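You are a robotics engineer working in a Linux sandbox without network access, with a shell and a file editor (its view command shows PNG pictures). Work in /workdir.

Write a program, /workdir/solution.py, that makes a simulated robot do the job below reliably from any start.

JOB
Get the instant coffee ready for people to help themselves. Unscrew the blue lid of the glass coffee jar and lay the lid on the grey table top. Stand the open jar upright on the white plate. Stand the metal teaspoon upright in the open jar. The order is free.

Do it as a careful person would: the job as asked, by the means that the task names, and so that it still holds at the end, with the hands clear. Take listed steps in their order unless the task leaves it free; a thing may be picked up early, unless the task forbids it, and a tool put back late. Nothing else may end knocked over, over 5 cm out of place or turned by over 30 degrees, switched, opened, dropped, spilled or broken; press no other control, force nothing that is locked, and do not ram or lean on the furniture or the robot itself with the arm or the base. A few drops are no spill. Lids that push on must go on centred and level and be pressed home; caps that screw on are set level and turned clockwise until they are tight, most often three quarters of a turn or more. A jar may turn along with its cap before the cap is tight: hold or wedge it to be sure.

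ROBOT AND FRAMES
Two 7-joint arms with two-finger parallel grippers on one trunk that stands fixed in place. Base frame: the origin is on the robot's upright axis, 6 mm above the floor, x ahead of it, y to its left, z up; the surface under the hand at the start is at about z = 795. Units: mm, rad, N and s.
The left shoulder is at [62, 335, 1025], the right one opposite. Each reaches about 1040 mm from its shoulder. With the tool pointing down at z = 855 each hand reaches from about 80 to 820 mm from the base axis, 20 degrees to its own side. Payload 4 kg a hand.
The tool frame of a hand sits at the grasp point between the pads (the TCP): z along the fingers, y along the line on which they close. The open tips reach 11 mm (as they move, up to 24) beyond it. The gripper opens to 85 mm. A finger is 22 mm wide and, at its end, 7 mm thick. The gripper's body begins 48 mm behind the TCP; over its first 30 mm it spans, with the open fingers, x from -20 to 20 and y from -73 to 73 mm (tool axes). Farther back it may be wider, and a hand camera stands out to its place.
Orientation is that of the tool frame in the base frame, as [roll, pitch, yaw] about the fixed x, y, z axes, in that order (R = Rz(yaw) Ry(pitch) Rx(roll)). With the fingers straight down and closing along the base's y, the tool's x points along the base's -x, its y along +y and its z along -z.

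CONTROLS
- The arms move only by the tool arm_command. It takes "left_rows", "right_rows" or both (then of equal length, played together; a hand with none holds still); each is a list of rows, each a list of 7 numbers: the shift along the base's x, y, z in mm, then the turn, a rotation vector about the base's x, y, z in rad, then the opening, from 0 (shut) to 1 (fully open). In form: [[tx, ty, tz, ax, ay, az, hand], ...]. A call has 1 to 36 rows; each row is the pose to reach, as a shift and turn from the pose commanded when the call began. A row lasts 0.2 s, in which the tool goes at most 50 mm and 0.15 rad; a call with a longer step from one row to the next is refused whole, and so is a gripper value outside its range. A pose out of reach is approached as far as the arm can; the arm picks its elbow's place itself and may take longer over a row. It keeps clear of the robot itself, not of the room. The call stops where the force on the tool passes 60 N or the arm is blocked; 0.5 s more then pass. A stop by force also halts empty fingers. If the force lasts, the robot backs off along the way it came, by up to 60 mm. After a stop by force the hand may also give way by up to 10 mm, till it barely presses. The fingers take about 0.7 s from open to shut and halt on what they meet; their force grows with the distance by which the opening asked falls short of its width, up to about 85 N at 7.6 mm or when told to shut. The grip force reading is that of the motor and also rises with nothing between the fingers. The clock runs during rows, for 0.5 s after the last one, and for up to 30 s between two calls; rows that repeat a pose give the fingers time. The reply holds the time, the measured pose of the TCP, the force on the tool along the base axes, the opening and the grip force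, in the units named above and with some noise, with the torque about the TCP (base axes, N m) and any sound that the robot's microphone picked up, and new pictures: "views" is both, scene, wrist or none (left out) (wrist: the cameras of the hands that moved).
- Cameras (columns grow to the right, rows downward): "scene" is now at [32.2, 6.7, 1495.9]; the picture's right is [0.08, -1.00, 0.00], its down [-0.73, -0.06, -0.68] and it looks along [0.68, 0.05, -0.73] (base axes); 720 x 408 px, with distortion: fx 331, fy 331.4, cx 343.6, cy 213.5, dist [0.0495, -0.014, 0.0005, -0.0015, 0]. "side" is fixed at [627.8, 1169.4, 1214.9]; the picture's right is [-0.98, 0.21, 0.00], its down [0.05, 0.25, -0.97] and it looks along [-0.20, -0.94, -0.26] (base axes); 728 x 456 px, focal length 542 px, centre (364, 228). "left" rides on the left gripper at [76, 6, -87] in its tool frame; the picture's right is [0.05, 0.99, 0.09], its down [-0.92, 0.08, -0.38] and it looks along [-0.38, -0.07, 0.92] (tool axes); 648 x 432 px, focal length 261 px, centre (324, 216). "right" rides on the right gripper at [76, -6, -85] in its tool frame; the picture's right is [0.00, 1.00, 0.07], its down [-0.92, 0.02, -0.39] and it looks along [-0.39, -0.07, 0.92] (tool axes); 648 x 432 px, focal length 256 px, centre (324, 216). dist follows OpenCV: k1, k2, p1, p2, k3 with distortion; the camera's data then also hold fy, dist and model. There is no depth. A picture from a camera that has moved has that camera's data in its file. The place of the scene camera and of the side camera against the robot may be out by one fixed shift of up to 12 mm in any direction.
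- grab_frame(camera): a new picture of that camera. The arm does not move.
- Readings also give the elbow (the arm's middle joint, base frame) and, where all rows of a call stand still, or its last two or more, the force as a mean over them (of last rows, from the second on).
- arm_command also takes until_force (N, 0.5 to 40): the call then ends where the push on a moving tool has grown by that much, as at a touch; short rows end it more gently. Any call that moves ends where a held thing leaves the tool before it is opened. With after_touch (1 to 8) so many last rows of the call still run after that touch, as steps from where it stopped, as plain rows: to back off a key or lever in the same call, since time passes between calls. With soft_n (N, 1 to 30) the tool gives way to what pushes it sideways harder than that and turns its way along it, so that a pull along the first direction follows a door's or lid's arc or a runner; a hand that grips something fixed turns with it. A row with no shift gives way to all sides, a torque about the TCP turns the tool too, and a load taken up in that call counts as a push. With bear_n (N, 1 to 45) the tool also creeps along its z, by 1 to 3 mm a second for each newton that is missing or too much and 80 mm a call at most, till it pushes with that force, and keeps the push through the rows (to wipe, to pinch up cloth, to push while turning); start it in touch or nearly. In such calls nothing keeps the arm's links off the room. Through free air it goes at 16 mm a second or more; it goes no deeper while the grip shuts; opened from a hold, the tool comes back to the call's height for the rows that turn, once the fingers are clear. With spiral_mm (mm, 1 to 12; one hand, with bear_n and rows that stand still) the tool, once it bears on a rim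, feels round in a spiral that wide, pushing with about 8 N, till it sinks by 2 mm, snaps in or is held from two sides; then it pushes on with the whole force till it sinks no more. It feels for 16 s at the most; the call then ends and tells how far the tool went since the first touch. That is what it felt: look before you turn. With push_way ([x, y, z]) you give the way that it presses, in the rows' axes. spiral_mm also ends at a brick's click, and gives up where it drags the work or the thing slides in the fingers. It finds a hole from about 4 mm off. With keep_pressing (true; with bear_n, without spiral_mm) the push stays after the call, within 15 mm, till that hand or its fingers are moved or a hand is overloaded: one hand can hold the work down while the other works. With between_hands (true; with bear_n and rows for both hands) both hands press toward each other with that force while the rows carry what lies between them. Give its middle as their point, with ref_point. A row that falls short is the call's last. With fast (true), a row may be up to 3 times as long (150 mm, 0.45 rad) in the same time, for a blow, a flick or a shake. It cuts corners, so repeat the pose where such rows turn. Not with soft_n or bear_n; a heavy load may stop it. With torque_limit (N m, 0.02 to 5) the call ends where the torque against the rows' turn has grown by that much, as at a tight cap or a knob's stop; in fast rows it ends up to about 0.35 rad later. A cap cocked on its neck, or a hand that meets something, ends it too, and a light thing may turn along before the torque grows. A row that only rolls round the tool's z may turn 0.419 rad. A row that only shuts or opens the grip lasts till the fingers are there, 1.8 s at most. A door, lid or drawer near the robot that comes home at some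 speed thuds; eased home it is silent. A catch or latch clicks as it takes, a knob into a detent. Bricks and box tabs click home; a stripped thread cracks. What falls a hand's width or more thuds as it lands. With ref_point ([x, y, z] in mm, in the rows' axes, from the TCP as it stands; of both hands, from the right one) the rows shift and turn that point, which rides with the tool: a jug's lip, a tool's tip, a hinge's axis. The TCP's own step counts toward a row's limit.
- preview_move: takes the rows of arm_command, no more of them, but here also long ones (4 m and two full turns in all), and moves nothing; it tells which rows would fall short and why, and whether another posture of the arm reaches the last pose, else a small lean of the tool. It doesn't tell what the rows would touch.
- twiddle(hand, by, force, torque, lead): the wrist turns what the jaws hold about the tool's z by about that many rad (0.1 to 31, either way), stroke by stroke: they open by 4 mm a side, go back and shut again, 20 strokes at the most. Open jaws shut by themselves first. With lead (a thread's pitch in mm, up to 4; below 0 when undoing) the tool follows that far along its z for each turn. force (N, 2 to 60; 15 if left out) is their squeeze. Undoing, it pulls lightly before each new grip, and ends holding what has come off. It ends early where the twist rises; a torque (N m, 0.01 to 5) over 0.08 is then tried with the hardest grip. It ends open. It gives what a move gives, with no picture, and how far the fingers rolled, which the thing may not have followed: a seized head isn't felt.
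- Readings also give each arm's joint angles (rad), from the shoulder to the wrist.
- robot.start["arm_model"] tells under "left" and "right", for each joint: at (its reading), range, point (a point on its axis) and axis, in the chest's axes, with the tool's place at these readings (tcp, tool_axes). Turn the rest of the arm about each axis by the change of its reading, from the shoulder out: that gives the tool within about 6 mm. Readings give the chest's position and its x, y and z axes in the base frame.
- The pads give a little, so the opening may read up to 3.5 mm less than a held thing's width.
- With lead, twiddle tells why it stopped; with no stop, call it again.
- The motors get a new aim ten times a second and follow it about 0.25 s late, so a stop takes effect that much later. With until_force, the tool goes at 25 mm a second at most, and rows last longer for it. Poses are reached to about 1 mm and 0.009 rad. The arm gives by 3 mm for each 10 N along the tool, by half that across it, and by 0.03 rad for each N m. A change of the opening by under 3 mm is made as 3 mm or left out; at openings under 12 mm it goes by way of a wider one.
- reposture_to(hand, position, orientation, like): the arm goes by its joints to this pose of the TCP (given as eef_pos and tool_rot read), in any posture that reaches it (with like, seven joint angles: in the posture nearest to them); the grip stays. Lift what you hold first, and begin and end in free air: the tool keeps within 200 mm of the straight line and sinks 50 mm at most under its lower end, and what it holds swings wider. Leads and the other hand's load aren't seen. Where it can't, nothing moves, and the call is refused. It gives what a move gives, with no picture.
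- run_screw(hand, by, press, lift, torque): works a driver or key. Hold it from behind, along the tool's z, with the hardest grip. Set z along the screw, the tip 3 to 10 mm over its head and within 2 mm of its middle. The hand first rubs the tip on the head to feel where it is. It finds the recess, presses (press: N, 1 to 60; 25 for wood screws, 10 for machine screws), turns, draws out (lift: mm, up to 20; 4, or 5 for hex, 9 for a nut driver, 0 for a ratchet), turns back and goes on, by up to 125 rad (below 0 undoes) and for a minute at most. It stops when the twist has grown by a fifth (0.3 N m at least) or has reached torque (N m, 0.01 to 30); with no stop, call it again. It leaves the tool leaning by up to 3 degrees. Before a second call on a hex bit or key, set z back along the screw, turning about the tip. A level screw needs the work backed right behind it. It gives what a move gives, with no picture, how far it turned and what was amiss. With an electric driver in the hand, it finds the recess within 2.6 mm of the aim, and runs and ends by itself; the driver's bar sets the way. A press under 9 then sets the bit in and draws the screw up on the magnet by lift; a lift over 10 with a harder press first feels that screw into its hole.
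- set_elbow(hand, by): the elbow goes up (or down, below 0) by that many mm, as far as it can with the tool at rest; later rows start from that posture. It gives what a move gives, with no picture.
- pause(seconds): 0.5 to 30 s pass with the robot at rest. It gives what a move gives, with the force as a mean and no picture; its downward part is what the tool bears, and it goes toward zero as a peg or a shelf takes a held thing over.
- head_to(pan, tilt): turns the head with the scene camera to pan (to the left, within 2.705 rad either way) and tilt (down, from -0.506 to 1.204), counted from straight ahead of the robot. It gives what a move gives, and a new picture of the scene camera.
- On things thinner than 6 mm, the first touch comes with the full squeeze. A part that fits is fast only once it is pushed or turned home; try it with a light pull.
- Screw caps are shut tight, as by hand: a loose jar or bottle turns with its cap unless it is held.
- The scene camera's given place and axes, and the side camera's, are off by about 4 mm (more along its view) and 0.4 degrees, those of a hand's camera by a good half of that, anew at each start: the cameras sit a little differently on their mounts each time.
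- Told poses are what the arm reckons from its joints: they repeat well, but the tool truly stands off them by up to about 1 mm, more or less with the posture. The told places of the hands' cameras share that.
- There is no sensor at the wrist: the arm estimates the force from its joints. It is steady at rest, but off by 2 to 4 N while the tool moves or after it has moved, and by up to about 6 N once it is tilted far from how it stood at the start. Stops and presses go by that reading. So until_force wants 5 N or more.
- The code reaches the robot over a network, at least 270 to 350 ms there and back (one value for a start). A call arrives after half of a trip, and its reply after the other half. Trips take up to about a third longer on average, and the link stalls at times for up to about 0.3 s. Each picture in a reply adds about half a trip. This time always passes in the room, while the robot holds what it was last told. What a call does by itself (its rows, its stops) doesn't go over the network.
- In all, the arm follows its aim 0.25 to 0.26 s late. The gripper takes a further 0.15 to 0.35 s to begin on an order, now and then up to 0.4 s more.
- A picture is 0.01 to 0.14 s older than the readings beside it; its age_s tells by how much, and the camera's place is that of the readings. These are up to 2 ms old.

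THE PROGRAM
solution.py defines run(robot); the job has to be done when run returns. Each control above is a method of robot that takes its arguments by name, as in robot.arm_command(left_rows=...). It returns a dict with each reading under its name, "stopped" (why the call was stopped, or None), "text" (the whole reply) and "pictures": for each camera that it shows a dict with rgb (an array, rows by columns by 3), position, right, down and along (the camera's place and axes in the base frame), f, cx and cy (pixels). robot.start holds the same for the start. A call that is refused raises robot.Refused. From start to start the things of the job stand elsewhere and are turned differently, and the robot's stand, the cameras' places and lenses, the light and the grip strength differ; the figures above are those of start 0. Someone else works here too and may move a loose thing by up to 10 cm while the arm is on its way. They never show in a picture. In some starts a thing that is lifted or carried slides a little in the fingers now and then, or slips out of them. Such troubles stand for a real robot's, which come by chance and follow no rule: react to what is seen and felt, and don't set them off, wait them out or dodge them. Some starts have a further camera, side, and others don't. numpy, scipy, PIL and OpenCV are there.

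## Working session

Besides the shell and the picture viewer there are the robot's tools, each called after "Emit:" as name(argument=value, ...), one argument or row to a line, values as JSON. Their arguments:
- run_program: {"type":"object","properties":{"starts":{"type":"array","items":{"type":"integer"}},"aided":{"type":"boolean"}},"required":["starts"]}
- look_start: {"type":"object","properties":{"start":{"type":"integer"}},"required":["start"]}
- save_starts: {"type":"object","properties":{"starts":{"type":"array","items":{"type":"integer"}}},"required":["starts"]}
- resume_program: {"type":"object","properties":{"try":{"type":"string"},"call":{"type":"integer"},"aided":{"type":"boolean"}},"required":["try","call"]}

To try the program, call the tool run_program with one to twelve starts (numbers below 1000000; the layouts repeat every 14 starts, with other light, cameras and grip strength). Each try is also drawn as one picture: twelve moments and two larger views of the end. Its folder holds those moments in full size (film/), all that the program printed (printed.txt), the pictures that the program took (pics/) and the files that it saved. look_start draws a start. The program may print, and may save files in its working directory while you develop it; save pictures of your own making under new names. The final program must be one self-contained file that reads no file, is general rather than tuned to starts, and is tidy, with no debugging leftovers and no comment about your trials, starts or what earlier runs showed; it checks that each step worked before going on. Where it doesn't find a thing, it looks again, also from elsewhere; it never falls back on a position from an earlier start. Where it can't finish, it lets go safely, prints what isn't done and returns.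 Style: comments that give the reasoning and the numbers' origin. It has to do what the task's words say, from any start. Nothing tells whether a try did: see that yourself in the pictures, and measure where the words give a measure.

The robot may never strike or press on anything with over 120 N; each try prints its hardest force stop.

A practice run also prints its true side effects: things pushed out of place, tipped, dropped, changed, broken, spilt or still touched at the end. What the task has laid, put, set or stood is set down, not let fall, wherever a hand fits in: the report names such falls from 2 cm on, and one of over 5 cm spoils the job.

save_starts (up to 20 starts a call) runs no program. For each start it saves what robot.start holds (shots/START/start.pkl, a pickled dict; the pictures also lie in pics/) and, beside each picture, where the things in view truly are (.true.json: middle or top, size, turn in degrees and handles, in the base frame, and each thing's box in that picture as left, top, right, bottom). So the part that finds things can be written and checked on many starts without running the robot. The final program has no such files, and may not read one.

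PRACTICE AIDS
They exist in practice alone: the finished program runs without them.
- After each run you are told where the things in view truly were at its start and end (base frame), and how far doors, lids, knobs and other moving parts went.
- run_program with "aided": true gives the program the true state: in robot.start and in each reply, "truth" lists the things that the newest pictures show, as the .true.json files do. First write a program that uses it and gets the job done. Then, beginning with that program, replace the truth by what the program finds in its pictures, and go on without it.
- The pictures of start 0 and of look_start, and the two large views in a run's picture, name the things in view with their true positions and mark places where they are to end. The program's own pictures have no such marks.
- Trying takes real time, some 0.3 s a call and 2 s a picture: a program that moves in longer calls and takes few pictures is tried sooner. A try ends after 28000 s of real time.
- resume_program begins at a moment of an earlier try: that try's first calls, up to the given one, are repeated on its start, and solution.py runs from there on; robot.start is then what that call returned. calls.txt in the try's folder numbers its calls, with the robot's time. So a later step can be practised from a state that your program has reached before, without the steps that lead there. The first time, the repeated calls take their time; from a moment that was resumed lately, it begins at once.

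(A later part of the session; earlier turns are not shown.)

```bash
cd /workdir && ls && wc -l src/*.py dev/*.py && cat src/p1_geometry.py
```

```text
__pycache__
dev
ed.py
lg.sh
mk.sh
mont.py
pics
runs
shots
show.py
solution.py
src
start0
sv.py
   214 src/p1_geometry.py
   390 src/p2_vision.py
   201 src/p3_motion.py
   714 src/p4_job.py
    23 dev/cam.py
    20 dev/e1.py
    12 dev/e2.py
     9 dev/e3.py
    27 dev/e4.py
    20 dev/e5.py
    28 dev/e6.py
    19 dev/e7.py
    13 dev/e8.py
    14 dev/e9.py
    69 dev/fake.py
    90 dev/lib0.py
     1 dev/model0.py
    29 dev/off.py
    43 dev/rep.py
     7 dev/t1.py
     8 dev/t2.py
    15 dev/t3.py
    49 dev/wrap.py
  2015 total
"""Open the coffee jar, lay its lid on the table, stand it on the plate and stand the spoon in it.

The program works in rounds: it surveys the table, does the first step that is still missing and
surveys again. A thing that was moved or has slipped away is thus simply found anew.

  Jar:   one hand holds it by its waist from the side, the other unscrews the lid from above and
         lays it on bare table top; then the first hand carries the jar low over to the plate.
  Spoon: it is shorter than the jar is deep, so it can be set down in there only by fingers that
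         point along it. One hand picks it off the table and offers the handle to the other.

Lengths are in mm, forces in N, angles in rad. A pose is a 4 x 4 matrix in the base frame.
"""
import functools
import itertools
import warnings

import cv2
import numpy as np
from scipy import ndimage
from scipy.spatial import cKDTree
from scipy.spatial.transform import Rotation

warnings.filterwarnings("ignore", category=RuntimeWarning)  # NaN stands for "not seen" throughout

# Sizes of the things, as measured on them. Fits and grips allow for a few percent either way.
JAR_PROFILE = ((34, 3), (38, 10), (38.5, 38), (35, 60), (38.5, 88), (38.5, 110))  # the coffee's (radius, height)
JAR_RADIUS, JAR_HEIGHT, JAR_FLOOR, MOUTH_RADIUS = 40, 163, 7, 28.5
WAIST_HEIGHT = 65
LID_RADIUS, LID_HEIGHT, LID_SEAT = 32.5, 26, 141  # seat: the lid's lower edge over the jar's foot
PLATE_RADIUS, PLATE_HEIGHT, PLATE_FLOOR, PLATE_WELL = 100, 20, 6, 60
WELL_PLAY = 22  # the jar's foot is 26 mm smaller than the plate's flat well; 4 go to seeing
MUG_RADIUS, MUG_HEIGHT, MUG_HANDLE = 39, 95, 38
TABLE_DEPTH, TABLE_WIDTH = 600, 1200
TABLE_GUESS = 795  # the top's height as the task gives it; the survey measures it
SPOON_LENGTH, SPOON_NECK = 140, 94
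SPOON_SHAPE = np.array([  # from the handle's end: distance, half width, height over the table
    (0, 2.5, 2), (5, 4.8, 3), (50, 3.9, 8), (85, 2.2, 13), (94, 3.5, 11), (100, 9.5, 11),
    (107, 13, 11), (116, 14.5, 11), (126, 13, 11), (134, 9, 11), (140, 2, 11)])

UP = np.array([0.0, 0.0, 1.0])
SIDE = {"left": 1, "right": -1}
OTHER = {"left": "right", "right": "left"}
FULL_OPENING = 85


# ---------------------------------------------------------------------------------------------
# Geometry and the robot's body
# ---------------------------------------------------------------------------------------------

def unit(vector):
    return np.asarray(vector, float) / np.linalg.norm(vector, axis=-1, keepdims=True)


def heading(angle):
    return np.array([np.cos(angle), np.sin(angle), 0.0])


def bearing(vector):
    return np.arctan2(vector[1], vector[0])


def wrap(angle):
    return (angle + np.pi) % (2 * np.pi) - np.pi


def apart(a, b):
    """Distance as seen from above."""
    return np.linalg.norm(np.asarray(a)[..., :2] - np.asarray(b)[..., :2], axis=-1)


def make_pose(position, z, x):
    """The pose with this z axis whose x axis comes nearest to the one given."""
    z = unit(z)
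    x = unit(x - z * np.dot(x, z))
    pose = np.eye(4)
    pose[:3] = np.column_stack([x, np.cross(z, x), z, position])
    return pose


def shift(vector):
    pose = np.eye(4)
    pose[:3, 3] = vector
    return pose


def turn(vector, centre=(0, 0, 0)):
    """A turn by a rotation vector about a point."""
    pose = np.eye(4)
    pose[:3, :3] = cv2.Rodrigues(np.asarray(vector, float))[0]
    pose[:3, 3] = centre - pose[:3, :3] @ centre
    return pose


def turn_between(start, end):
    return Rotation.from_matrix(end[:3, :3] @ start[:3, :3].T).as_rotvec()


def placed(pose, points):
    return np.asarray(points) @ pose[:3, :3].T + pose[:3, 3]


def grid(xs, ys, zs=0.0):
    """All combinations of the coordinates, as an array (x, y[, z], 3)."""
    points = np.stack(np.meshgrid(xs, ys, zs, indexing="ij"), -1).astype(float)
    return points if np.ndim(zs) else points[:, :, 0]


def rings(profile, count=12):
    """Points round the z axis for each (radius, height)."""
    angles = np.arange(count) * 2 * np.pi / count
    return np.array([(r * np.cos(a), r * np.sin(a), z) for r, z in profile for a in angles])


def tube(start, end, radius):
    """Points on a cylinder, close enough together to measure clearances by them."""
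    axis = end - start
    heights = np.linspace(0, np.linalg.norm(axis), 8)
    across = np.eye(3)[np.argmin(np.abs(axis))]
    return placed(make_pose(start, axis, across), rings([(radius, z) for z in heights], 8))


def tip_reach(opening):
    """How far the tips stand beyond the TCP: on their 57 mm links, 11 mm open and 24 mm shut."""
    return np.sqrt(57 ** 2 - (opening / 2 - 5) ** 2) - 32.5


@functools.cache
def hand_parts(opening):
    """The hand as convex clouds of points in its tool frame, the two fingers first."""
    span, tip, inner = np.linspace, tip_reach(opening), opening / 2
    finger = grid([-11, 11], [inner, inner + 14], span(tip - 40, tip, 3)).reshape(-1, 3)
    links = np.vstack([grid([-20, 20], [inner, inner + 22], tip - 42),
                       grid([-20, 20], [inner / 2 + 5, max(inner + 32, 50)], -55),
                       grid([-20, 20], [10, 66], -85)]).reshape(-1, 3)
    camera = grid(span(63, 98, 3), [-13, 13], span(-115, -80, 3))
    vision_module = grid(span(33, 80, 3), span(-45, 45, 4), [-165, -130])
    plug = grid([-56, -32], [-14, 14], span(-120, -80, 3))
    palm = grid([-20, 20], span(-38, 38, 3), [-78, -48])
    body = rings([(38, -78), (38, -115)] + [(46, z) for z in span(-150, -350, 6)])
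    mirror = (1, -1, 1)
    parts = [finger, finger * mirror, links, links * mirror, palm, plug, body, camera, vision_module]
    return [part.reshape(-1, 3) for part in parts]


class Arm:
    """Kinematics of one arm. Its joint axes run z, y, z, y, z, y, z when all read zero."""

    def __init__(self, start, hand):
        model = start["arm_model"][hand]
        chest = shift(start["chest position"])
        chest[:3, :3] = np.transpose(start["chest axes"])
        self.readings = np.array(model["at"])
        self.points = placed(chest, model["point"])
        self.axes = unit(model["axis"] @ chest[:3, :3].T)
        self.tool = chest @ make_pose(model["tcp"], model["tool_axes"][2], model["tool_axes"][0])
        # Near the end of a joint's range, rows make the arm swing its elbow about.
        self.low, self.high = (np.array(model["range"]) + (0.18, -0.18)).T
        self.low[3] = 0.35  # nor can it follow rows with a straight elbow

        joints, self.zero_tool = self.chain(np.zeros(7))
        self.signs = np.sign([axis[1 if i % 2 else 2] for i, (_, axis) in enumerate(joints)])
        heights = [joints[i][0][2] for i in (1, 3, 5)] + [self.zero_tool[2, 3]]
        self.shoulder = np.append(joints[0][0][:2], heights[0])
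        self.upper, self.fore, self.hand = np.diff(heights)

    def chain(self, angles):
        """Each joint's point and axis, and the tool's pose."""
        motion, joints = np.eye(4), []
        for point, axis, change in zip(self.points, self.axes, angles - self.readings):
            joints.append((placed(motion, point), motion[:3, :3] @ axis))
            motion = motion @ turn(axis * change, point)
        return joints, motion @ self.tool

    def solve(self, pose, coming_from=None, any_roll=False):
        """Joint angles that reach the pose with the elbow on top, or None. Of the wrist's two ways
        to bend, rows keep the one that the arm comes from; else the less twisted is tried first."""
        if pose is None:
            return None
        wrist = pose[:3, 3] - self.hand * pose[:3, 2] - self.shoulder
        cosine = (wrist @ wrist - self.upper ** 2 - self.fore ** 2) / (2 * self.upper * self.fore)
        if abs(cosine) > 1:
            return None
        swing, bend = bearing(wrist), np.arccos(cosine)
        lean = np.arccos(unit(wrist)[2]) - np.arctan2(self.fore * np.sin(bend), self.upper + self.fore * cosine)
        forearm = turn((0, 0, swing)) @ turn((0, lean + bend, 0))
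        rest = forearm[:3, :3].T @ pose[:3, :3] @ self.zero_tool[:3, :3].T
        if rest[2, 2] > np.cos(0.3):  # with a straight wrist, small moves need large turns
            return None
        sign = 1 if rest[0, 2] >= 0 else -1
        for flip in (sign, -sign) if coming_from is None else (np.sign(coming_from[5] * self.signs[5]),):
            angles = self.signs * np.array([
                swing, lean, 0, bend, bearing(flip * rest[:, 2]), flip * np.arccos(rest[2, 2]),
                np.arctan2(flip * rest[2, 1], -flip * rest[2, 0])])
            if np.all(((self.low < angles) & (angles < self.high))[:6 if any_roll else 7]):
                return angles
        return None

    def follow(self, poses, angles=None):
        """The postures in which rows take the arm through the poses, or None if they cannot."""
        postures = []
        for pose in poses:
            before, angles = angles, self.solve(pose, angles)
            if angles is None or before is not None and np.abs(angles - before).max() > 1.5:
                return None
            postures.append(angles)
        return postures

    def parts(self, angles, on_tool):
        """What rides on the tool, the forearm and the upper arm, as clouds in the base frame."""
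        joints, tool = self.chain(angles)
        elbow, wrist = joints[3][0], joints[5][0]
        beyond = 45 * unit(wrist - elbow)  # the joints' housings stand out past their axes
        return ([placed(tool, part) for part in on_tool]
                + [tube(elbow - beyond, wrist + beyond, 52), tube(self.shoulder, elbow, 62)])
```

```bash
cd /workdir && cat src/p2_vision.py
```

```text
# ---------------------------------------------------------------------------------------------
# Seeing. There is no depth, so each finder proposes places in space and asks the pictures.
# ---------------------------------------------------------------------------------------------

AREA = grid(np.arange(170, 1000, 2.0), np.arange(-740, 740, 2.0))  # all that the arms reach


def cell_of(place):
    return np.unravel_index(np.argmin(apart(AREA, place)), AREA.shape[:2])


def around(place):
    """The cells of AREA where a thing last seen at this place can be: it may be moved by 100 mm."""
    return apart(AREA, place) < 125


class View:
    """A picture with its camera. Its colour maps are NaN where a screen hides the room."""

    def __init__(self, picture, screens=(), correction=0.0):
        self.origin = np.array(picture["position"]) + correction
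        self.axes = np.array([picture[name] for name in ("right", "down", "along")])
        self.focal = np.array([picture["f"], picture.get("fy", picture["f"])])
        self.centre = np.array([picture["cx"], picture["cy"]]) - 0.5
        self.distortion = picture.get("dist")

        rgb = cv2.GaussianBlur(picture["rgb"].astype(np.float32), (0, 0), 0.6) + 8  # 8 calms the blacks
        rgb[self.covered(screens, rgb.shape[:2])] = np.nan
        # Table, floor and paper fill most of any picture and are all but neutral, so dividing
        # by the medians takes out both colour cast and exposure.
        rgb /= np.nanmedian(rgb / rgb.mean(-1, keepdims=True), axis=(0, 1)) * np.nanmedian(rgb)
        red, green, blue = np.moveaxis(rgb, -1, 0)
        self.light, self.grey = np.log(rgb), np.log(rgb.mean(-1))
        self.blue = np.clip(8 * (0.88 - np.maximum(red, green) / blue), 0, 1)
        self.green = np.clip(8 * (0.88 - np.maximum(red, blue) / green), 0, 1)
        dark = np.clip(5 * (0.75 - rgb.mean(-1)), 0, 1)
        self.coffee_or_label = np.maximum(dark, self.blue) * (1 - self.green)

    def covered(self, screens, shape):
        """The pixels behind convex clouds of points, with a margin of 5."""
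        mask = np.zeros(shape, np.uint8)
        for screen in screens:
            pixels = self.project(screen)
            pixels = pixels[np.isfinite(pixels[:, 0])].astype(np.int32)
            if len(pixels) > 2:
                cv2.fillConvexPoly(mask, cv2.convexHull(pixels), 1)
        return cv2.dilate(mask, np.ones((11, 11))) > 0

    def hide(self, screens):
        """Blank tall things out of the grey map, in which flat things are looked for."""
        self.grey[self.covered(screens, self.grey.shape)] = np.nan

    def project(self, points):
        """Pixel coordinates; NaN for points that are not well in front of the lens."""
        local = (points - self.origin) @ self.axes.T
        xy = local[..., :2] / np.where(local[..., 2:] > 10, local[..., 2:], np.nan)
        if self.distortion is not None:
            # The polynomial holds only inside the picture; its skew terms stay under a pixel.
            k1, k2 = self.distortion[:2]
            square = np.minimum((xy * xy).sum(-1, keepdims=True), 3)
            xy = xy * (1 + square * (k1 + square * k2))
        return (xy * self.focal + self.centre).astype(np.float32)

    def at(self, image, points, nudge=0.0):
        """What one of the colour maps shows at points in space, optionally some pixels aside."""
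        pixels = np.nan_to_num(self.project(points) + np.float32(nudge), nan=-9)
        values = cv2.remap(image, pixels.reshape(len(pixels), -1, 2), None, cv2.INTER_LINEAR,
                           borderValue=(np.nan,) * 3)
        return values.reshape(pixels.shape[:-1] + image.shape[2:])


def search(score, start, spans, step):
    """The point within the spans (x, y, z) that scores best, coarsely and then finely."""
    best, spans = np.array(start, float), np.array(spans, float)
    for _ in range(2):
        points = best + grid(*(np.arange(-s, s + step / 2, step) for s in spans)).reshape(-1, 3)
        scores = np.nan_to_num(score(points))
        best, spans, step = points[np.argmax(scores)], np.minimum(spans, step), step / 4
    return best, scores.max()


def camera_error(pictures_and_tools):
    """By how much a hand's camera is off its told place (tool axes), from its own open fingers.

    The jar leaves the fingers 5 mm a side, and the told place alone may be out by nearly that.
    """
    steps = np.linspace(0, 1, 8)[:, None]
    edges = (((10, 43.5, 10), (10, 48, 10), (0.6, 0, 0.6)),  # a pad's outline: from, to, outward
             ((7, 42.5, 11), (-7, 42.5, 11), (0, -0.9, 0)),
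             ((-11, 42.5, 6), (-11, 42.5, -12), (0, -0.9, 0)))
    finger = np.vstack([np.hstack([a + steps * np.subtract(b, a), np.tile(out, (8, 1))]) for a, b, out in edges])
    outline, outward = np.hsplit(np.vstack([finger, finger * (1, -1, 1, 1, -1, 1)]), 2)
    views = [(View(picture), tool) for picture, tool in pictures_and_tools]

    def dark_on_light(errors):
        points = outline - errors[:, None]
        rises = [view.at(view.grey, placed(tool, points + outward))
                 - view.at(view.grey, placed(tool, points - outward)) for view, tool in views]
        return np.nanmean(rises, axis=(0, 2))

    error, contrast = search(dark_on_light, (0, 0, 0), (9, 9, 9), 1.0)
    return error if contrast > 0.25 else np.zeros(3)


def table_height(views, guess):
    """The height at which the print on the papers coincides in the pictures."""
    def agreement(height):
        layers = [view.at(view.grey, AREA[20:-40, 80:-80] + height * UP) for view in views]
        details = [np.nan_to_num(np.clip(cv2.GaussianBlur(a, (0, 0), 1) - cv2.GaussianBlur(a, (0, 0), 3), -.05, .05))
                   for a in layers]
        return sum(np.sum(a * b) for a, b in itertools.combinations(details, 2))

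    rough = max(guess + np.arange(-40, 41, 4.0), key=agreement)
    return max(rough + np.arange(-3, 3.1, 0.5), key=agreement) - 2  # the sheets are 0 to 4 mm thick


def silhouette(view, profile, foot):
    """Up to 120 points round the outline of a round thing, from its foot, with outward normals in pixels."""
    surface = rings(profile, 48)
    pixels = view.project(surface + foot)
    corners = cv2.convexHull(pixels, returnPoints=False)[:, 0]
    corners = np.append(corners, corners[0])
    sides = np.diff(pixels[corners], axis=0)
    along = np.append(0, np.cumsum(np.linalg.norm(sides, axis=1)))
    marks = np.arange(0, along[-1] - 1, max(3, along[-1] / 120))
    points = np.column_stack([np.interp(marks, along, c) for c in surface[corners].T])
    radii, heights = np.transpose(profile)
    points[:, :2] = unit(points[:, :2]) * np.interp(points[:, 2:], heights, radii)  # a hull spans a waist
    return points, unit(sides[:, ::-1] * (1, -1))[np.searchsorted(along, marks, "right") - 1]


def fit_outline(views, colour, profile, foot, stages):
    """Move a round thing, by stages of (spans, step), to where its colour ends at its outline and
    lighter ground begins. Gives its foot and a score."""
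    def score(feet):
        values = []
        for view, points, outward in outlines:
            def drop(image, reach):
                inside, outside = (view.at(image, feet[:, None] + points, n * outward) for n in (-reach, reach))
                return inside - outside

            lighter = np.maximum(-drop(view.light, 1).min(-1), 0)
            shade = getattr(view, colour)
            values.append(lighter / (lighter + 0.4) + 0.3 * (drop(shade, 1) + drop(shade, 4)))
        # An outline that is partly hidden must not win by what little shows of it.
        return np.nansum(np.hstack(values), 1) / np.maximum(np.isfinite(np.hstack(values)).sum(1), fullest)

    for spans, step in stages:
        outlines = []
        for view in views:
            if np.isfinite(view.project(rings(profile, 48) + foot)).all():
                points, normals = silhouette(view, profile, foot)
                # The two samples lie one search step apart, so that no edge falls between the trials.
                pixels = 0.6 * step * view.focal[0] / np.linalg.norm(points.mean(0) + foot - view.origin)
                outlines.append((view, points, normals * max(1.2, pixels)))
        if not outlines:
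            return foot, 0.0
        fullest = 0.9 * max(len(points) for _, points, _ in outlines)
        foot, best = search(score, foot, spans, step)
    return foot, best


def disc_mean(image, radius):
    kernel = cv2.getStructuringElement(cv2.MORPH_ELLIPSE, (2 * int(radius) + 1,) * 2).astype(np.float32)
    return cv2.filter2D(image, -1, kernel / kernel.sum())


def peaks(scores, count, gap):
    """Cells of the highest local maxima that lie at least the gap apart."""
    tops = np.argwhere((scores == ndimage.maximum_filter(scores, 2 * gap + 1)) & (scores > 0.02))
    return [tuple(cell) for cell in tops[np.argsort(-scores[tuple(tops.T)])[:count]]]


def columns(views, colour, where, base, heights, radius, vote=np.nanmin):
    """Likely feet, each with a score, of an upright thing of that colour and radius.

    By default a point in space counts only if every view that sees it shows the colour there,
    which leaves out whatever stands on the floor beyond the table.
    """
    points = AREA[::2, ::2] + base * UP
    filled = np.zeros(points.shape[:2], np.float32)
    for height in heights:
        seen = np.array([view.at(getattr(view, colour), points + height * UP) for view in views])
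        filled += np.where(np.isfinite(seen).sum(0) >= min(2, len(views)), vote(seen, 0), 0) / len(heights)
    scores = 4 / 3 * (disc_mean(filled, radius / 4) - disc_mean(filled, radius / 2))  # disc less ring
    return [(points[cell], scores[cell]) for cell in peaks(scores * where[::2, ::2], 4, 12)]


def find_lid(views, where, base):
    """The middle of the lid's lower edge, if that is at about the given height; else None."""
    profile = ((LID_RADIUS, 0), (LID_RADIUS - 1, LID_HEIGHT - 2), (LID_RADIUS - 3, LID_HEIGHT))
    leeway = 12 if len(views) > 1 else 0  # one view alone cannot tell height from size
    for foot, score in columns(views, "blue", where, base, [LID_HEIGHT / 2], LID_RADIUS):
        note("lid", foot, score)
        if score > 0.55:
            return fit_outline(views, "blue", profile, foot, [((12, 12, leeway), 3.0), ((2, 2, leeway / 6), 2.0)])[0]
    return None


FOOT_SEARCH = (((66, 66, 0), 6.0), ((10, 10, 0), 2.0))  # along one line of sight, a column is 60 mm out


def find_jar(views, where, base):
    """The jar's foot, or None. Open or shut, it is a column of dark coffee and blue label."""
    fits = []
    for foot, filled in columns(views, "coffee_or_label", where, base, (20, 45, 70, 95), JAR_RADIUS):
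        foot, outline = fit_outline(views, "coffee_or_label", JAR_PROFILE, foot, FOOT_SEARCH)
        note("jar", foot, outline, filled)
        if where[cell_of(foot)] and outline > 0.35 and filled > 0.25:
            fits.append((outline, foot))
    return max(fits, key=lambda fit: fit[0], default=(0, None))[1]


def find_mug(views, where, table):
    """The green mug's pose, x toward its handle, or None."""
    profile = ((MUG_RADIUS, 2), (MUG_RADIUS, MUG_HEIGHT))
    handle = grid(MUG_RADIUS + np.arange(10, MUG_HANDLE, 6), [0], np.arange(20, 85, 8)).reshape(-1, 3)
    # From above only its white inside shows, so here the views need not all agree.
    for foot, score in columns(views, "green", where, table, (5, 20, 35), MUG_RADIUS, np.nanmean):
        note("mug", foot, score)
        if score > 0.1:
            foot, _ = fit_outline(views, "green", profile, foot, FOOT_SEARCH)
            poses = [shift(foot) @ turn(angle * UP) for angle in np.radians(np.arange(0, 360, 10))]
            points = np.array([placed(pose, handle) for pose in poses])
            return poses[np.argmax(np.nansum(np.nanmin([view.at(view.green, points) for view in views], 0), 1))]
    return None


def edge_field(view, points):
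    """Edges on a level grid of points, as complex numbers that turn twice as fast as the edge's
    normal. Light on dark and dark on light then count alike, print and grain cancel out, and any
    edge that stands well out of the grain has the same weight."""
    light = view.at(view.grey, points)
    slope = cv2.Sobel(light, -1, 0, 1, scale=1 / 8) + 1j * cv2.Sobel(light, -1, 1, 0, scale=1 / 8)
    grain = max(0.015, 3 * np.nanquantile(np.abs(slope), 0.4))  # most of any picture is plain
    return slope ** 2 / (np.abs(slope) ** 2 + grain ** 2)


def along_outline(field, outline):
    """For each cell: how well the edges follow a closed outline (in cells) centred there, and
    which share of that outline is in sight."""
    sides = np.roll(outline, -1, axis=0) - outline
    normals = sides[:, 1] - 1j * sides[:, 0]
    half = int(np.abs(outline).max()) + 2
    cells = tuple(np.round(outline + sides / 2 + half).astype(int).T)
    pattern, weight = np.zeros((2 * half + 1,) * 2, np.complex64), np.zeros((2 * half + 1,) * 2, np.float32)
    np.add.at(pattern, cells, normals ** 2 / np.abs(normals))
    np.add.at(weight, cells, np.abs(normals))

    def correlate(image, kernel):
        return cv2.filter2D(np.nan_to_num(image).astype(np.float32), -1, kernel / weight.sum(),
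                            borderType=cv2.BORDER_CONSTANT)

    return (correlate(field.real, pattern.real) + correlate(field.imag, pattern.imag),
            correlate(np.isfinite(field), weight))


def find_rim(views, where, base, height, radii):
    """The foot of a thing with a level, round rim at that height, or None."""
    fields = [edge_field(view, AREA + (base + height) * UP) for view in views]
    best = np.zeros(AREA.shape[:2])
    for radius in radii:
        match, seen = np.sum([along_outline(field, rings([(radius / 2, 0)], 300)[:, :2]) for field in fields], 0)
        best = np.maximum(best, where * match / np.maximum(seen, 0.1 + 0.35 * len(views)))
    note("rim", height, AREA.reshape(-1, 3)[np.argmax(best)], best.max())
    return AREA.reshape(-1, 3)[np.argmax(best)] + base * UP if best.max() > 0.45 else None


def find_plate(views, where, table):
    """The plate may look as grey as the table, but its rim always shows."""
    return find_rim(views, where, table, PLATE_HEIGHT, PLATE_RADIUS + np.arange(-6, 7, 2))


def find_mouth(views, where, base):
    """Once its coffee has been stirred up, the jar is no longer dark and is best told by its mouth."""
    return find_rim(views, where, base, JAR_HEIGHT, MOUTH_RADIUS + np.arange(-1, 2))


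def flat_edges(views, table):
    """The edge field of what lies in the table's plane; all else falls elsewhere in each view."""
    fields = np.array([edge_field(view, AREA + (table + 1) * UP) for view in views])
    return ndimage.gaussian_filter(np.nanmedian(fields.real, 0) + 1j * np.nanmedian(fields.imag, 0), 1)


def find_table_top(views, head_view, table, known_point):
    """For each cell of AREA, how far it lies inside the table's outline (below 0: outside)."""
    field = flat_edges(views, table)
    strength = np.abs(field)
    # The floor's joints can coincide in two views, so an edge counts only as much as every view
    # shows it nearby: within 4 mm, or within 16 mm for the head's camera.
    for view, size in [(view, 5) for view in views] + [(head_view, 17)]:
        own = ndimage.gaussian_filter(edge_field(view, AREA + table * UP).real, 1)
        along, across = (ndimage.maximum_filter(np.nan_to_num(sign * own, nan=1), size) for sign in (1, -1))
        strength = np.minimum(strength, np.where(field.real > 0, along, across))
    edge = strength > 0.1
    places, directions = AREA[edge], (strength * field / np.abs(field))[edge]
    offsets = np.arange(-1300, 1300, 4)

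    def two_sides(angle, width, counted):
        """Strength and middle of the best two long lines, that far apart, across a direction."""
        weights = counted * np.maximum(0, (directions * np.exp(-2j * angle)).real)
        lines = np.histogram(places @ heading(angle), len(offsets), (offsets[0] - 2, offsets[-1] + 2), weights=weights)[0]
        lines = ndimage.uniform_filter(lines, 3) - ndimage.median_filter(lines, 13)  # print is no line
        pairs = (np.roll(lines, width // 8) + np.roll(lines, -width // 8))
        pairs *= np.abs(offsets - known_point @ heading(angle)) < width / 2
        return pairs.max(), offsets[np.argmax(pairs)]

    def rectangle(angle):
        long_sides, ahead = two_sides(angle, TABLE_DEPTH, 1)
        between = np.abs(places @ heading(angle) - ahead) < TABLE_DEPTH / 2
        short_sides, aside = two_sides(angle + np.pi / 2, TABLE_WIDTH, between)
        return long_sides + short_sides, angle, ahead, aside

    _, angle, ahead, aside = max(rectangle(angle) for angle in np.radians(np.arange(-25, 25, 0.25)))
    note("table", np.degrees(angle), ahead * heading(angle) + aside * heading(angle + np.pi / 2))
    return np.minimum(TABLE_DEPTH / 2 - np.abs(AREA @ heading(angle) - ahead),
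                      TABLE_WIDTH / 2 - np.abs(AREA @ heading(angle + np.pi / 2) - aside))


def plain_room(field, on_table):
    """For each cell of AREA, the distance to the nearest edge of a sheet, print or thing."""
    marks, _ = ndimage.label(np.abs(field) > 0.17, np.ones((3, 3)))
    marked = (marks > 0) & (np.bincount(marks.ravel())[marks] > 40)  # smaller ones are scratches
    return 2 * ndimage.distance_transform_edt(np.pad(on_table & np.isfinite(field) & ~marked, 1))[1:-1, 1:-1]


def spoon_outline():
    """Points round the spoon and their outward normals. The spoon's frame has its origin on the
    table under its middle, x toward the bowl and z up."""
    along = np.concatenate([[0.1, 2], np.arange(5, 94, 5.0), np.arange(94, 137, 2.5), [138.5, 139.9]])
    half, height = (np.interp(along, SPOON_SHAPE[:, 0], SPOON_SHAPE[:, i]) for i in (1, 2))
    side = np.column_stack([along - SPOON_LENGTH / 2, half, height])
    points = np.vstack([side, side[::-1] * (1, -1, 1)])
    return points, unit(np.cross(UP, np.roll(points, -1, 0) - np.roll(points, 1, 0)))


def fit_spoon(views, guess):
    """Refine a spoon's pose. The score is high where the picture changes across the outline but
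    neither beside it nor, as print does, along it; and that on both sides of handle and bowl."""
    outline, normals = spoon_outline()
    quarter = 2 * (outline[:, 0] > SPOON_NECK - SPOON_LENGTH / 2) + (outline[:, 1] > 0)

    def pose(change):  # a unit moves the outline across itself by about 1 mm at most
        return guess @ shift((2 * change[0], change[1], 0)) @ turn(UP * change[2] / 60)

    def edginess(changes):
        poses = np.array([pose(change) for change in changes])
        turns = poses[:, :3, :3].transpose(0, 2, 1)
        points, outward = outline @ turns + poses[:, None, :3, 3], normals @ turns
        offsets, scores = (2 * np.cross(UP, outward) - outward, -outward, outward, 3 * outward), []
        for view in views:
            reach = max(1.0, 1.1 * np.linalg.norm(guess[:3, 3] - view.origin) / view.focal[0])
            jumps = np.abs(np.diff([view.at(view.grey, points + reach * offset) for offset in offsets], axis=0))
            along, across, beside = jumps / (jumps + 0.3)
            scores.append(across - np.maximum(beside, 0.7 * along))
        quarters = np.nan_to_num([np.nanmean(np.array(scores)[..., quarter == k], (0, 2)) for k in range(4)])
        return 0.7 * quarters.mean(0) + 0.3 * quarters.min(0)

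    change, score = search(edginess, (0, 0, 0), (6, 6, 6), 1.5)
    return pose(change), score


def find_spoons(views, where, table):
    """Likely poses of the lying spoon with their scores, the best first.

    It mirrors the room, so it has no colour of its own, only sharp contrasts inside its outline.
    """
    greys = [view.at(view.grey, AREA + (table + 8) * UP) for view in views]
    neighbours = list(itertools.product((-1, 0, 1), repeat=2))
    contrasts = [np.ptp([np.roll(grey, step, (0, 1)) for step in neighbours], axis=0) for grey in greys]
    glitter = np.nan_to_num(np.clip(2.5 * np.nanmedian(contrasts, 0) - 0.2, 0, 1), nan=0.15).astype(np.float32)

    angles = np.radians(np.arange(0, 360, 6))
    matches = []
    for angle in angles:
        cells = np.round(placed(turn(angle * UP), spoon_outline()[0])[:, 1::-1] / 2 + 45).astype(np.int32)
        distance = ndimage.distance_transform_edt(cv2.fillPoly(np.ones((91, 91), np.uint8), [cells], 0))
        inside, outside = distance == 0, (distance > 2.5) & (distance < 8)
        matches.append(cv2.filter2D(glitter, -1, inside / inside.sum() - 1.3 * outside / outside.sum()))

    found = []
    for cell in peaks(np.max(matches, 0) * where, 8, 20):
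        angle = angles[np.argmax([match[cell] for match in matches])]
        guesses = [shift(AREA[cell] + table * UP) @ turn((angle + flip) * UP) for flip in (0, np.pi)]
        found.append(max((fit_spoon(views, guess) for guess in guesses), key=lambda fit: fit[1]))
    found.sort(key=lambda fit: -fit[1])
    note("spoons", [(pose[:2, 3], np.degrees(bearing(pose[:, 0])), score) for pose, score in found[:3]])
    return found
```

```bash
cd /workdir && cat src/p3_motion.py && cat dev/wrap.py dev/rep.py mk.sh lg.sh ed.py
```

```text
# ---------------------------------------------------------------------------------------------
# Moving
# ---------------------------------------------------------------------------------------------

TOUCH_FORCE = 6  # just over the 2 to 4 N by which the force reading drifts in motion
SHAPES = {  # points on each thing, in its own frame
    "jar": rings([(JAR_RADIUS, z) for z in (0, 40, 80, 125)] + [(LID_RADIUS, LID_SEAT + LID_HEIGHT)]),
    "lid": rings([(LID_RADIUS, 0), (LID_RADIUS, LID_HEIGHT)]),
    "mug": rings([(MUG_RADIUS, 0), (MUG_RADIUS, MUG_HEIGHT)]),
    "spoon": np.array([(x - SPOON_LENGTH / 2, side * y, z) for x, y, z in SPOON_SHAPE for side in (-1, 1)]),
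}
GRIP_WIDTHS = {"jar": (69, 83.5), "lid": (57, 70), "spoon": (1.2, 14)}  # readings that mean "held"


class Setback(Exception):
    """A step did not work out. The hands let go, and the table is surveyed anew."""


def between(start, end, count):
    """So many poses on the straight way from one pose to another, the last being the end."""
    move, spin = end[:3, 3] - start[:3, 3], turn_between(start, end)
    return [shift(move * t) @ turn(spin * t, start[:3, 3]) @ start for t in np.arange(1, count + 1) / count]


class Rig:
    """The robot with its last readings, what its hands hold and what they must keep clear of."""

    def __init__(self, robot):
        self.robot, self.state = robot, robot.start
        self.arms = {hand: Arm(robot.start, hand) for hand in SIDE}
        self.asked = {hand: self.width(hand) for hand in SIDE}
        self.camera_error = {hand: np.zeros(3) for hand in SIDE}
        self.loads = {}  # hand: (name of the thing, its pose in the tool frame)
        # Upright cylinders as (name, foot, radius, height). Until the first survey the jar
        # could stand anywhere on a top whose height is known only roughly.
        self.obstacles = [("table", TABLE_GUESS * UP, np.inf, JAR_HEIGHT + 50)]

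    def call(self, control, **arguments):
        self.state = getattr(self.robot, control)(**arguments)
        return self.state["stopped"]

    def tool(self, hand):
        pose = shift(self.state[hand + "_eef_pos"])
        pose[:3, :3] = Rotation.from_euler("xyz", self.state[hand + "_tool_rot"]).as_matrix()
        return pose

    def angles(self, hand):
        return np.array(self.state[hand + "_joint angles"])

    def width(self, hand):
        return self.state[hand + "_grip_width"]

    def held(self, hand):
        """The pose of what the hand holds."""
        return self.tool(hand) @ self.loads[hand][1]

    def holder(self, name):
        """The hand that holds the thing, or None. The fingers' opening tells if it has slipped out."""
        for hand, (load, _) in list(self.loads.items()):
            if not GRIP_WIDTHS[load][0] < self.width(hand) < GRIP_WIDTHS[load][1]:
                del self.loads[hand]
        return next((hand for hand, (load, _) in self.loads.items() if load == name), None)

    def parts(self, hand, angles=None, opening=None, loaded=False):
        """The arm as clouds of points, by default as it stands and without its load."""
        on_tool = hand_parts(round(self.width(hand) if opening is None else opening))
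        if loaded and hand in self.loads:
            on_tool = on_tool + [placed(self.loads[hand][1], SHAPES[self.loads[hand][0]])]
        return self.arms[hand].parts(self.angles(hand) if angles is None else angles, on_tool)

    def shoot(self, camera, arms_in_front=SIDE):
        """A new picture, the parts of the robot that may show in it, and the tool that it rides on."""
        picture = self.robot.grab_frame(camera=camera)["pictures"][camera]
        screens = [part for hand in arms_in_front for part in self.parts(hand)
                   if np.linalg.norm(part.mean(0) - picture["position"]) > 40]  # not its own housing
        return picture, screens, self.tool(camera) if camera in SIDE else np.eye(4)

    def look(self, camera, shot=None):
        picture, screens, tool = shot or self.shoot(camera)
        return View(picture, screens, tool[:3, :3] @ self.camera_error.get(camera, np.zeros(3)))

    def gap(self, points, ignore=()):
        """The least distance from the points to an obstacle."""
        return min([np.maximum(apart(points, foot) - radius, points[..., 2] - foot[2] - height).min()
                    for name, foot, radius, height in self.obstacles if name not in ignore], default=np.inf)

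    def arm_gap(self, hand, postures, opening=None):
        """The least distance from the arm in these postures to the other arm, loads included."""
        other = cKDTree(np.vstack(self.parts(OTHER[hand], loaded=True)))
        points = np.vstack([part for angles in postures for part in self.parts(hand, angles, opening, True)])
        return other.query(points, distance_upper_bound=150)[0].min()

    def feasible(self, hand, poses, opening, margin, ignore=("table",), coming_from=None):
        """The arm's postures in the poses, if it reaches them all and keeps the margin; else None."""
        postures = self.arms[hand].follow(poses, coming_from)
        if postures and all(self.gap(np.vstack(self.parts(hand, one, opening)), ignore) > margin for one in postures):
            return postures
        return None

    def strain(self, hand, poses, coming_from=None):
        """How near the poses take the joints to the ends of their ranges; inf if out of reach."""
        arm = self.arms[hand]
        postures = arm.follow(poses, coming_from)
        if postures is None:
            return np.inf
        return np.mean(((2 * np.array(postures) - arm.low - arm.high) / (arm.high - arm.low)) ** 4)

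    def outward(self, hand, point):
        return heading(bearing(point - self.arms[hand].shoulder))

    def leaning(self, hand, pose, most, pivot=None):
        """The pose, leant about the pivot toward the shoulder no more than its reach needs; or None."""
        pivot = pose[:3, 3] if pivot is None else pivot
        axis = np.cross(self.outward(hand, pivot), UP)
        options = (turn(axis * lean, pivot) @ pose for lean in np.arange(0, most + 1e-6, 0.025))
        return next((option for option in options if self.arms[hand].solve(option, any_roll=True) is not None), None)

    def above(self, hand, pose, height):
        return None if pose is None else self.leaning(hand, shift(height * UP) @ pose, 0.5)

    def move(self, hand, poses, step=40.0, force=None):
        """Go through the poses in straight rows. With a force, tells whether a touch ended the move."""
        if any(pose is None for pose in poses):
            raise Setback("a move is out of reach")
        path = [self.tool(hand)]
        for pose in poses:
            rows = max(np.linalg.norm(pose[:3, 3] - path[-1][:3, 3]) / step,
                       np.linalg.norm(turn_between(path[-1], pose)) / 0.12, 1)
            path += between(path[-1], pose, int(np.ceil(rows)))
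        for first in range(1, len(path), 36):
            start, opening = self.tool(hand), min(self.asked[hand] / FULL_OPENING, 1)
            rows = [np.r_[pose[:3, 3] - start[:3, 3], turn_between(start, pose), opening].tolist()
                    for pose in path[first:first + 36]]
            stopped = self.call("arm_command", **{hand + "_rows": rows}, **({"until_force": force} if force else {}))
            if stopped and force and "force" in stopped:
                return True
            if stopped:
                raise Setback(stopped)
        if np.linalg.norm(self.tool(hand)[:3, 3] - path[-1][:3, 3]) > 8:
            raise Setback(f"the {hand} hand fell short of its aim")
        return False

    def feel(self, hand, way, force=TOUCH_FORCE):
        """Creep along a vector and tell whether the hand met something. At 2 mm a row, the stop's
        delay of 0.25 s adds under 10 N."""
        return self.move(hand, [shift(way) @ self.tool(hand)], 2.0, force)

    def grip(self, hand, opening):
        self.asked[hand] = opening
        self.call("arm_command", **{hand + "_rows": [[0.0] * 6 + [float(opening) / FULL_OPENING]] * 2})

    def take(self, hand, name, pose):
        """Shut the fingers on a thing at that pose, and check by their opening that they have it."""
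        self.grip(hand, 0)
        if not GRIP_WIDTHS[name][0] < self.width(hand) < GRIP_WIDTHS[name][1]:
            raise Setback(f"the {hand} hand missed the {name}")
        self.loads[hand] = (name, np.linalg.inv(self.tool(hand)) @ pose)

    def release(self, hand, opening=FULL_OPENING):
        self.grip(hand, opening)
        self.loads.pop(hand, None)

    def travel(self, hand, pose):
        """Go to a pose by the joints. Where something is in the way, the whole arm is raised about
        its shoulder at one end of the way or both, which is within reach from any posture."""
        arm, start = self.arms[hand], self.angles(hand)
        goal = None if pose is None else arm.solve(pose)
        if goal is None:
            raise Setback(f"the {hand} hand cannot reach its aim")
        if np.allclose(self.tool(hand)[:3], pose[:3], atol=(0.02, 0.02, 0.02, 2)) and start[5] * goal[5] > 0:
            return

        def steps(a, b):
            return np.linspace(a, b, 2 + int(np.abs((b - a) * (12, 12, 8, 10, 4, 6, 3)).max()))[1:]

        def slack(postures):
            """By how much the arm keeps over 35 mm from things and 50 mm from the other arm."""
            return min(min(self.gap(np.vstack(self.parts(hand, angles, loaded=True))) for angles in postures) - 35,
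                       self.arm_gap(hand, postures) - 50)

        enough = min(0, slack([start, goal]) - 2)
        raised, best = -arm.signs * np.eye(7)[1], (-np.inf, None)
        for first, last in sorted(itertools.product((0, 0.15, 0.35, 0.6), repeat=2), key=sum):
            route = [start] + [start + first * raised] * (first > 0) + [goal + last * raised] * (last > 0) + [goal]
            best = max(best, (slack(np.vstack([steps(*leg) for leg in zip(route, route[1:])])), route),
                       key=lambda option: option[0])
            if best[0] >= enough:
                break
        if best[0] < min(enough, -20):
            raise Setback(f"the {hand} arm has no clear way")
        for angles in best[1][1:]:
            aim = arm.chain(angles)[1]
            try:
                stopped = self.call("reposture_to", hand=hand, position=aim[:3, 3].tolist(), like=angles.tolist(),
                                    orientation=Rotation.from_matrix(aim[:3, :3]).as_euler("xyz").tolist())
                if stopped:
                    raise Setback(stopped)
            except self.robot.Refused:  # it wants more room between the hands than rows do
                self.move(hand, [arm.chain(step)[1] for step in steps(self.angles(hand), angles)])


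# ======================= development wrapper (not part of the final program) =======================
import pickle, time, traceback
np.set_printoptions(precision=1, suppress=True, linewidth=250, legacy='1.25')
_LOG = open('log.txt', 'w') if not globals().get('OFFLINE') else None
_TRUTH = {}
def _fmt(x):
    if isinstance(x, (float, np.floating)): return '%.2f' % x
    if isinstance(x, (list, tuple)): return '(' + ' '.join(map(_fmt, x)) + ')'
    return str(x)
def _err(scene, name):
    t = _TRUTH.get({'jar': 'coffee jar', 'plate': 'side plate', 'spoon': 'teaspoon'}.get(name, name)); v = getattr(scene, name)
    if v is None: return name + ' None'
    p = v[:3, 3] if v.ndim == 2 else v
    if not t: return f'{name} {p}' + (' yaw %.0f' % np.degrees(bearing(v[:, 0])) if v.ndim == 2 else '')
    return f"{name} {p} err {p - np.array(t['centre'][:2] + [t['foot_top_z'][0]])}" + (' dyaw %.0f' % np.degrees(wrap(bearing(v[:, 0]) - np.radians(t['yaw']))) if v.ndim == 2 else '')
def note(*a):
    if a[0] == 'survey': a = ('SURVEY z', a[1].table, *[_err(a[1], n) + ';' for n in ('jar', 'lid', 'plate', 'spoon', 'mug')])
    if a[0] == 'close_in': a = ('CLOSE', _err(a[2], a[1]))
    print(' '.join(map(_fmt, a)), file=_LOG, flush=True)
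class _Spy:
    def __init__(s, r): s.r = r; s.start = r.start; s.Refused = r.Refused; s.n = 0; s.rec = [('start', {}, s.pack(r.start))]; s.see(r.start)
    def pack(s, o):
        o = dict(o); o['pictures'] = {k: dict(v, rgb=cv2.imencode('.png', v['rgb'])[1].tobytes()) for k, v in (o.get('pictures') or {}).items()}; return o
    def see(s, o):
        for t in o.get('truth') or []:
            old = _TRUTH.get(t['name']); _TRUTH[t['name']] = t
            if 'centre' in t and old and (np.abs(np.subtract(t['centre'], old['centre'])).max() > 2 or abs(t.get('tilt', 0) - old.get('tilt', 0)) > 2): note('   TRUTH', t['name'], t['centre'], t.get('yaw'), t.get('tilt'))
    def __getattr__(s, name):
        def f(**k):
            s.n += 1
            try: o = getattr(s.r, name)(**k)
            except s.r.Refused as e:
                note(f'#{s.n}', name, 'REFUSED', str(e)[:200]); s.rec.append((name, k, str(e))); raise
            s.rec.append((name, k, s.pack(o)))
            h = k.get('hand') or ('left' if 'left_rows' in k else 'right'); who = '/'.join(x.name for x in traceback.extract_stack()[-5:-1] if x.name not in ('call', 'run', '_real_run'))
            if 'time_s' in o:
                note(f'#{s.n} t{o["time_s"]:.0f}', who, h[0].upper(), np.array(o[h + '_eef_pos']), 'F', np.array(o[h + '_ft_force']), 'w', o[h + '_grip_width'], o[h + '_grasp_force'], 'q', np.array(o[h + '_joint angles']), 'STOP ' + o['stopped'][:150] if o['stopped'] else '', *[f'{x}={o[x]}' for x in o if 'sound' in x or 'hear' in x])
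            else: note(f'#{s.n}', name, k)
            s.see(o)
            return o
        return f
_real_run = run
def run(robot):
    spy = _Spy(robot); t0 = time.time(); c0 = time.process_time()
    try: _real_run(spy)
    finally:
        pickle.dump(spy.rec, open('rec.pkl', 'wb')); print('calls', spy.n, 'real %.0f cpu %.0f' % (time.time() - t0, time.process_time() - c0))
# replay helpers: views of a recorded try
import pickle,glob,time,sys,os
OFFLINE=True
exec(open('/workdir/dev/off.py').read())
class Rec:
    def __init__(s,name):
        s.name=name; s.rec=pickle.load(open(f'/workdir/runs/{name}/rec.pkl','rb')); s.start=s.rec[0][2]; s.rig=Rig(s)
        s.frames=[i for i,r in enumerate(s.rec) if r[0]=='grab_frame']
        for h in SIDE:
            sh=[s.shot(i) for i in s.frames[:6] if s.cam(i)==h]
            s.rig.camera_error[h]=camera_error([(a,c) for a,b,c in sh])
    def cam(s,i): return s.rec[i][1]['camera']
    def state(s,i): return next(r[2] for r in s.rec[i::-1] if isinstance(r[2],dict) and 'time_s' in r[2] and 'left_eef_pos' in r[2])
    def pic(s,i):
        p=dict(s.rec[i][2]['pictures'][s.cam(i)]); p['rgb']=cv2.imdecode(np.frombuffer(p['rgb'],np.uint8),1); return p
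    def grab_frame(s,camera): return {'pictures':{camera:s.pic(s.i)}}
    def shot(s,i): s.i=i; s.rig.state=s.state(i); return s.rig.shoot(s.cam(i))
    def view(s,i): return s.rig.look(s.cam(i),s.shot(i))
    def truth(s,i):
        T={}
        for r in s.rec[:i+1]:
            if isinstance(r[2],dict):
                for t in r[2].get('truth') or []: T[t['name']]=t
        return T
    def foot(s,i,name):
        t=s.truth(i)[{'jar':'coffee jar','plate':'side plate','spoon':'teaspoon'}.get(name,name)]; return np.array(t['centre'][:2]+[t['foot_top_z'][0]])
    def who(s):
        # call number -> calling functions of the next call with readings
        return {int(l.split()[0][1:]):l for l in open(f'/workdir/runs/{s.name}/log.txt') if l.startswith('#')}

    def surveys(s):
        F=s.frames; return [F[k-6:k+1] for k in range(6,len(F)) if s.cam(F[k])=='scene']
    def crop(s,i,c,rad=110,n=300,marks=(),mask=False):
        V=s.view(i); im=s.pic(i)['rgb']; p=V.project(c)
        if not np.isfinite(p).all(): return np.zeros((n,n,3),np.uint8)
        if mask: m=np.isnan(V.grey); im[m]=im[m]//2+np.array([0,60,0],np.uint8)
        k=n/2/(rad*V.focal[0]/((c-V.origin)@V.axes[2]))
        o=cv2.warpAffine(im,np.array([[k,0,n/2-k*p[0]],[0,k,n/2-k*p[1]]]),(n,n),flags=cv2.INTER_CUBIC)
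        for pts,col in marks:
            for q in (V.project(pts)-p)*k+n/2:
                if np.isfinite(q).all(): cv2.circle(o,tuple(np.round(q).astype(int)),0,col,-1)
        cv2.putText(o,f'{s.name[-7:]} {i}',(2,10),0,.35,(255,255,0)); return o
def save(rows,f='/tmp/a.png'): cv2.imwrite(f,np.vstack([np.hstack(r) for r in rows])[...,::-1])
#!/bin/sh
cd /workdir; cat src/p[0-9]*.py dev/wrap.py > solution.py; python -m py_compile solution.py
#!/bin/sh
# lg.sh run from to : compact log between call numbers
awk -v a=$2 -v b=$3 '/^#/{n=substr($1,2)+0} n>=a&&n<=b' /workdir/runs/$1/log.txt | grep -v "survey/travel" | sed -E 's/ q \[[^]]*\]//; s/the force on the tool changed.*/force/; s/; the commanded pose.*//; s/stopped //; s/grab_frame \{.camera.: /pic /; s/\.00//g; s/  +/ /g; s/\[ /[/g; s/serve_[a-z]*\///' | cut -c1-${4:-170}
def sub(p,*pairs):
    s=open('/workdir/'+p).read()
    for a,b in zip(pairs[::2],pairs[1::2]):
        assert s.count(a)==1,(s.count(a),a); s=s.replace(a,b)
    open('/workdir/'+p,'w').write(s)
def block(p,a,b,new):
    s=open('/workdir/'+p).read(); i=s.index(a); j=s.index(b,i+1) if b else len(s)
    open('/workdir/'+p,'w').write(s[:i]+new+s[j:])
```

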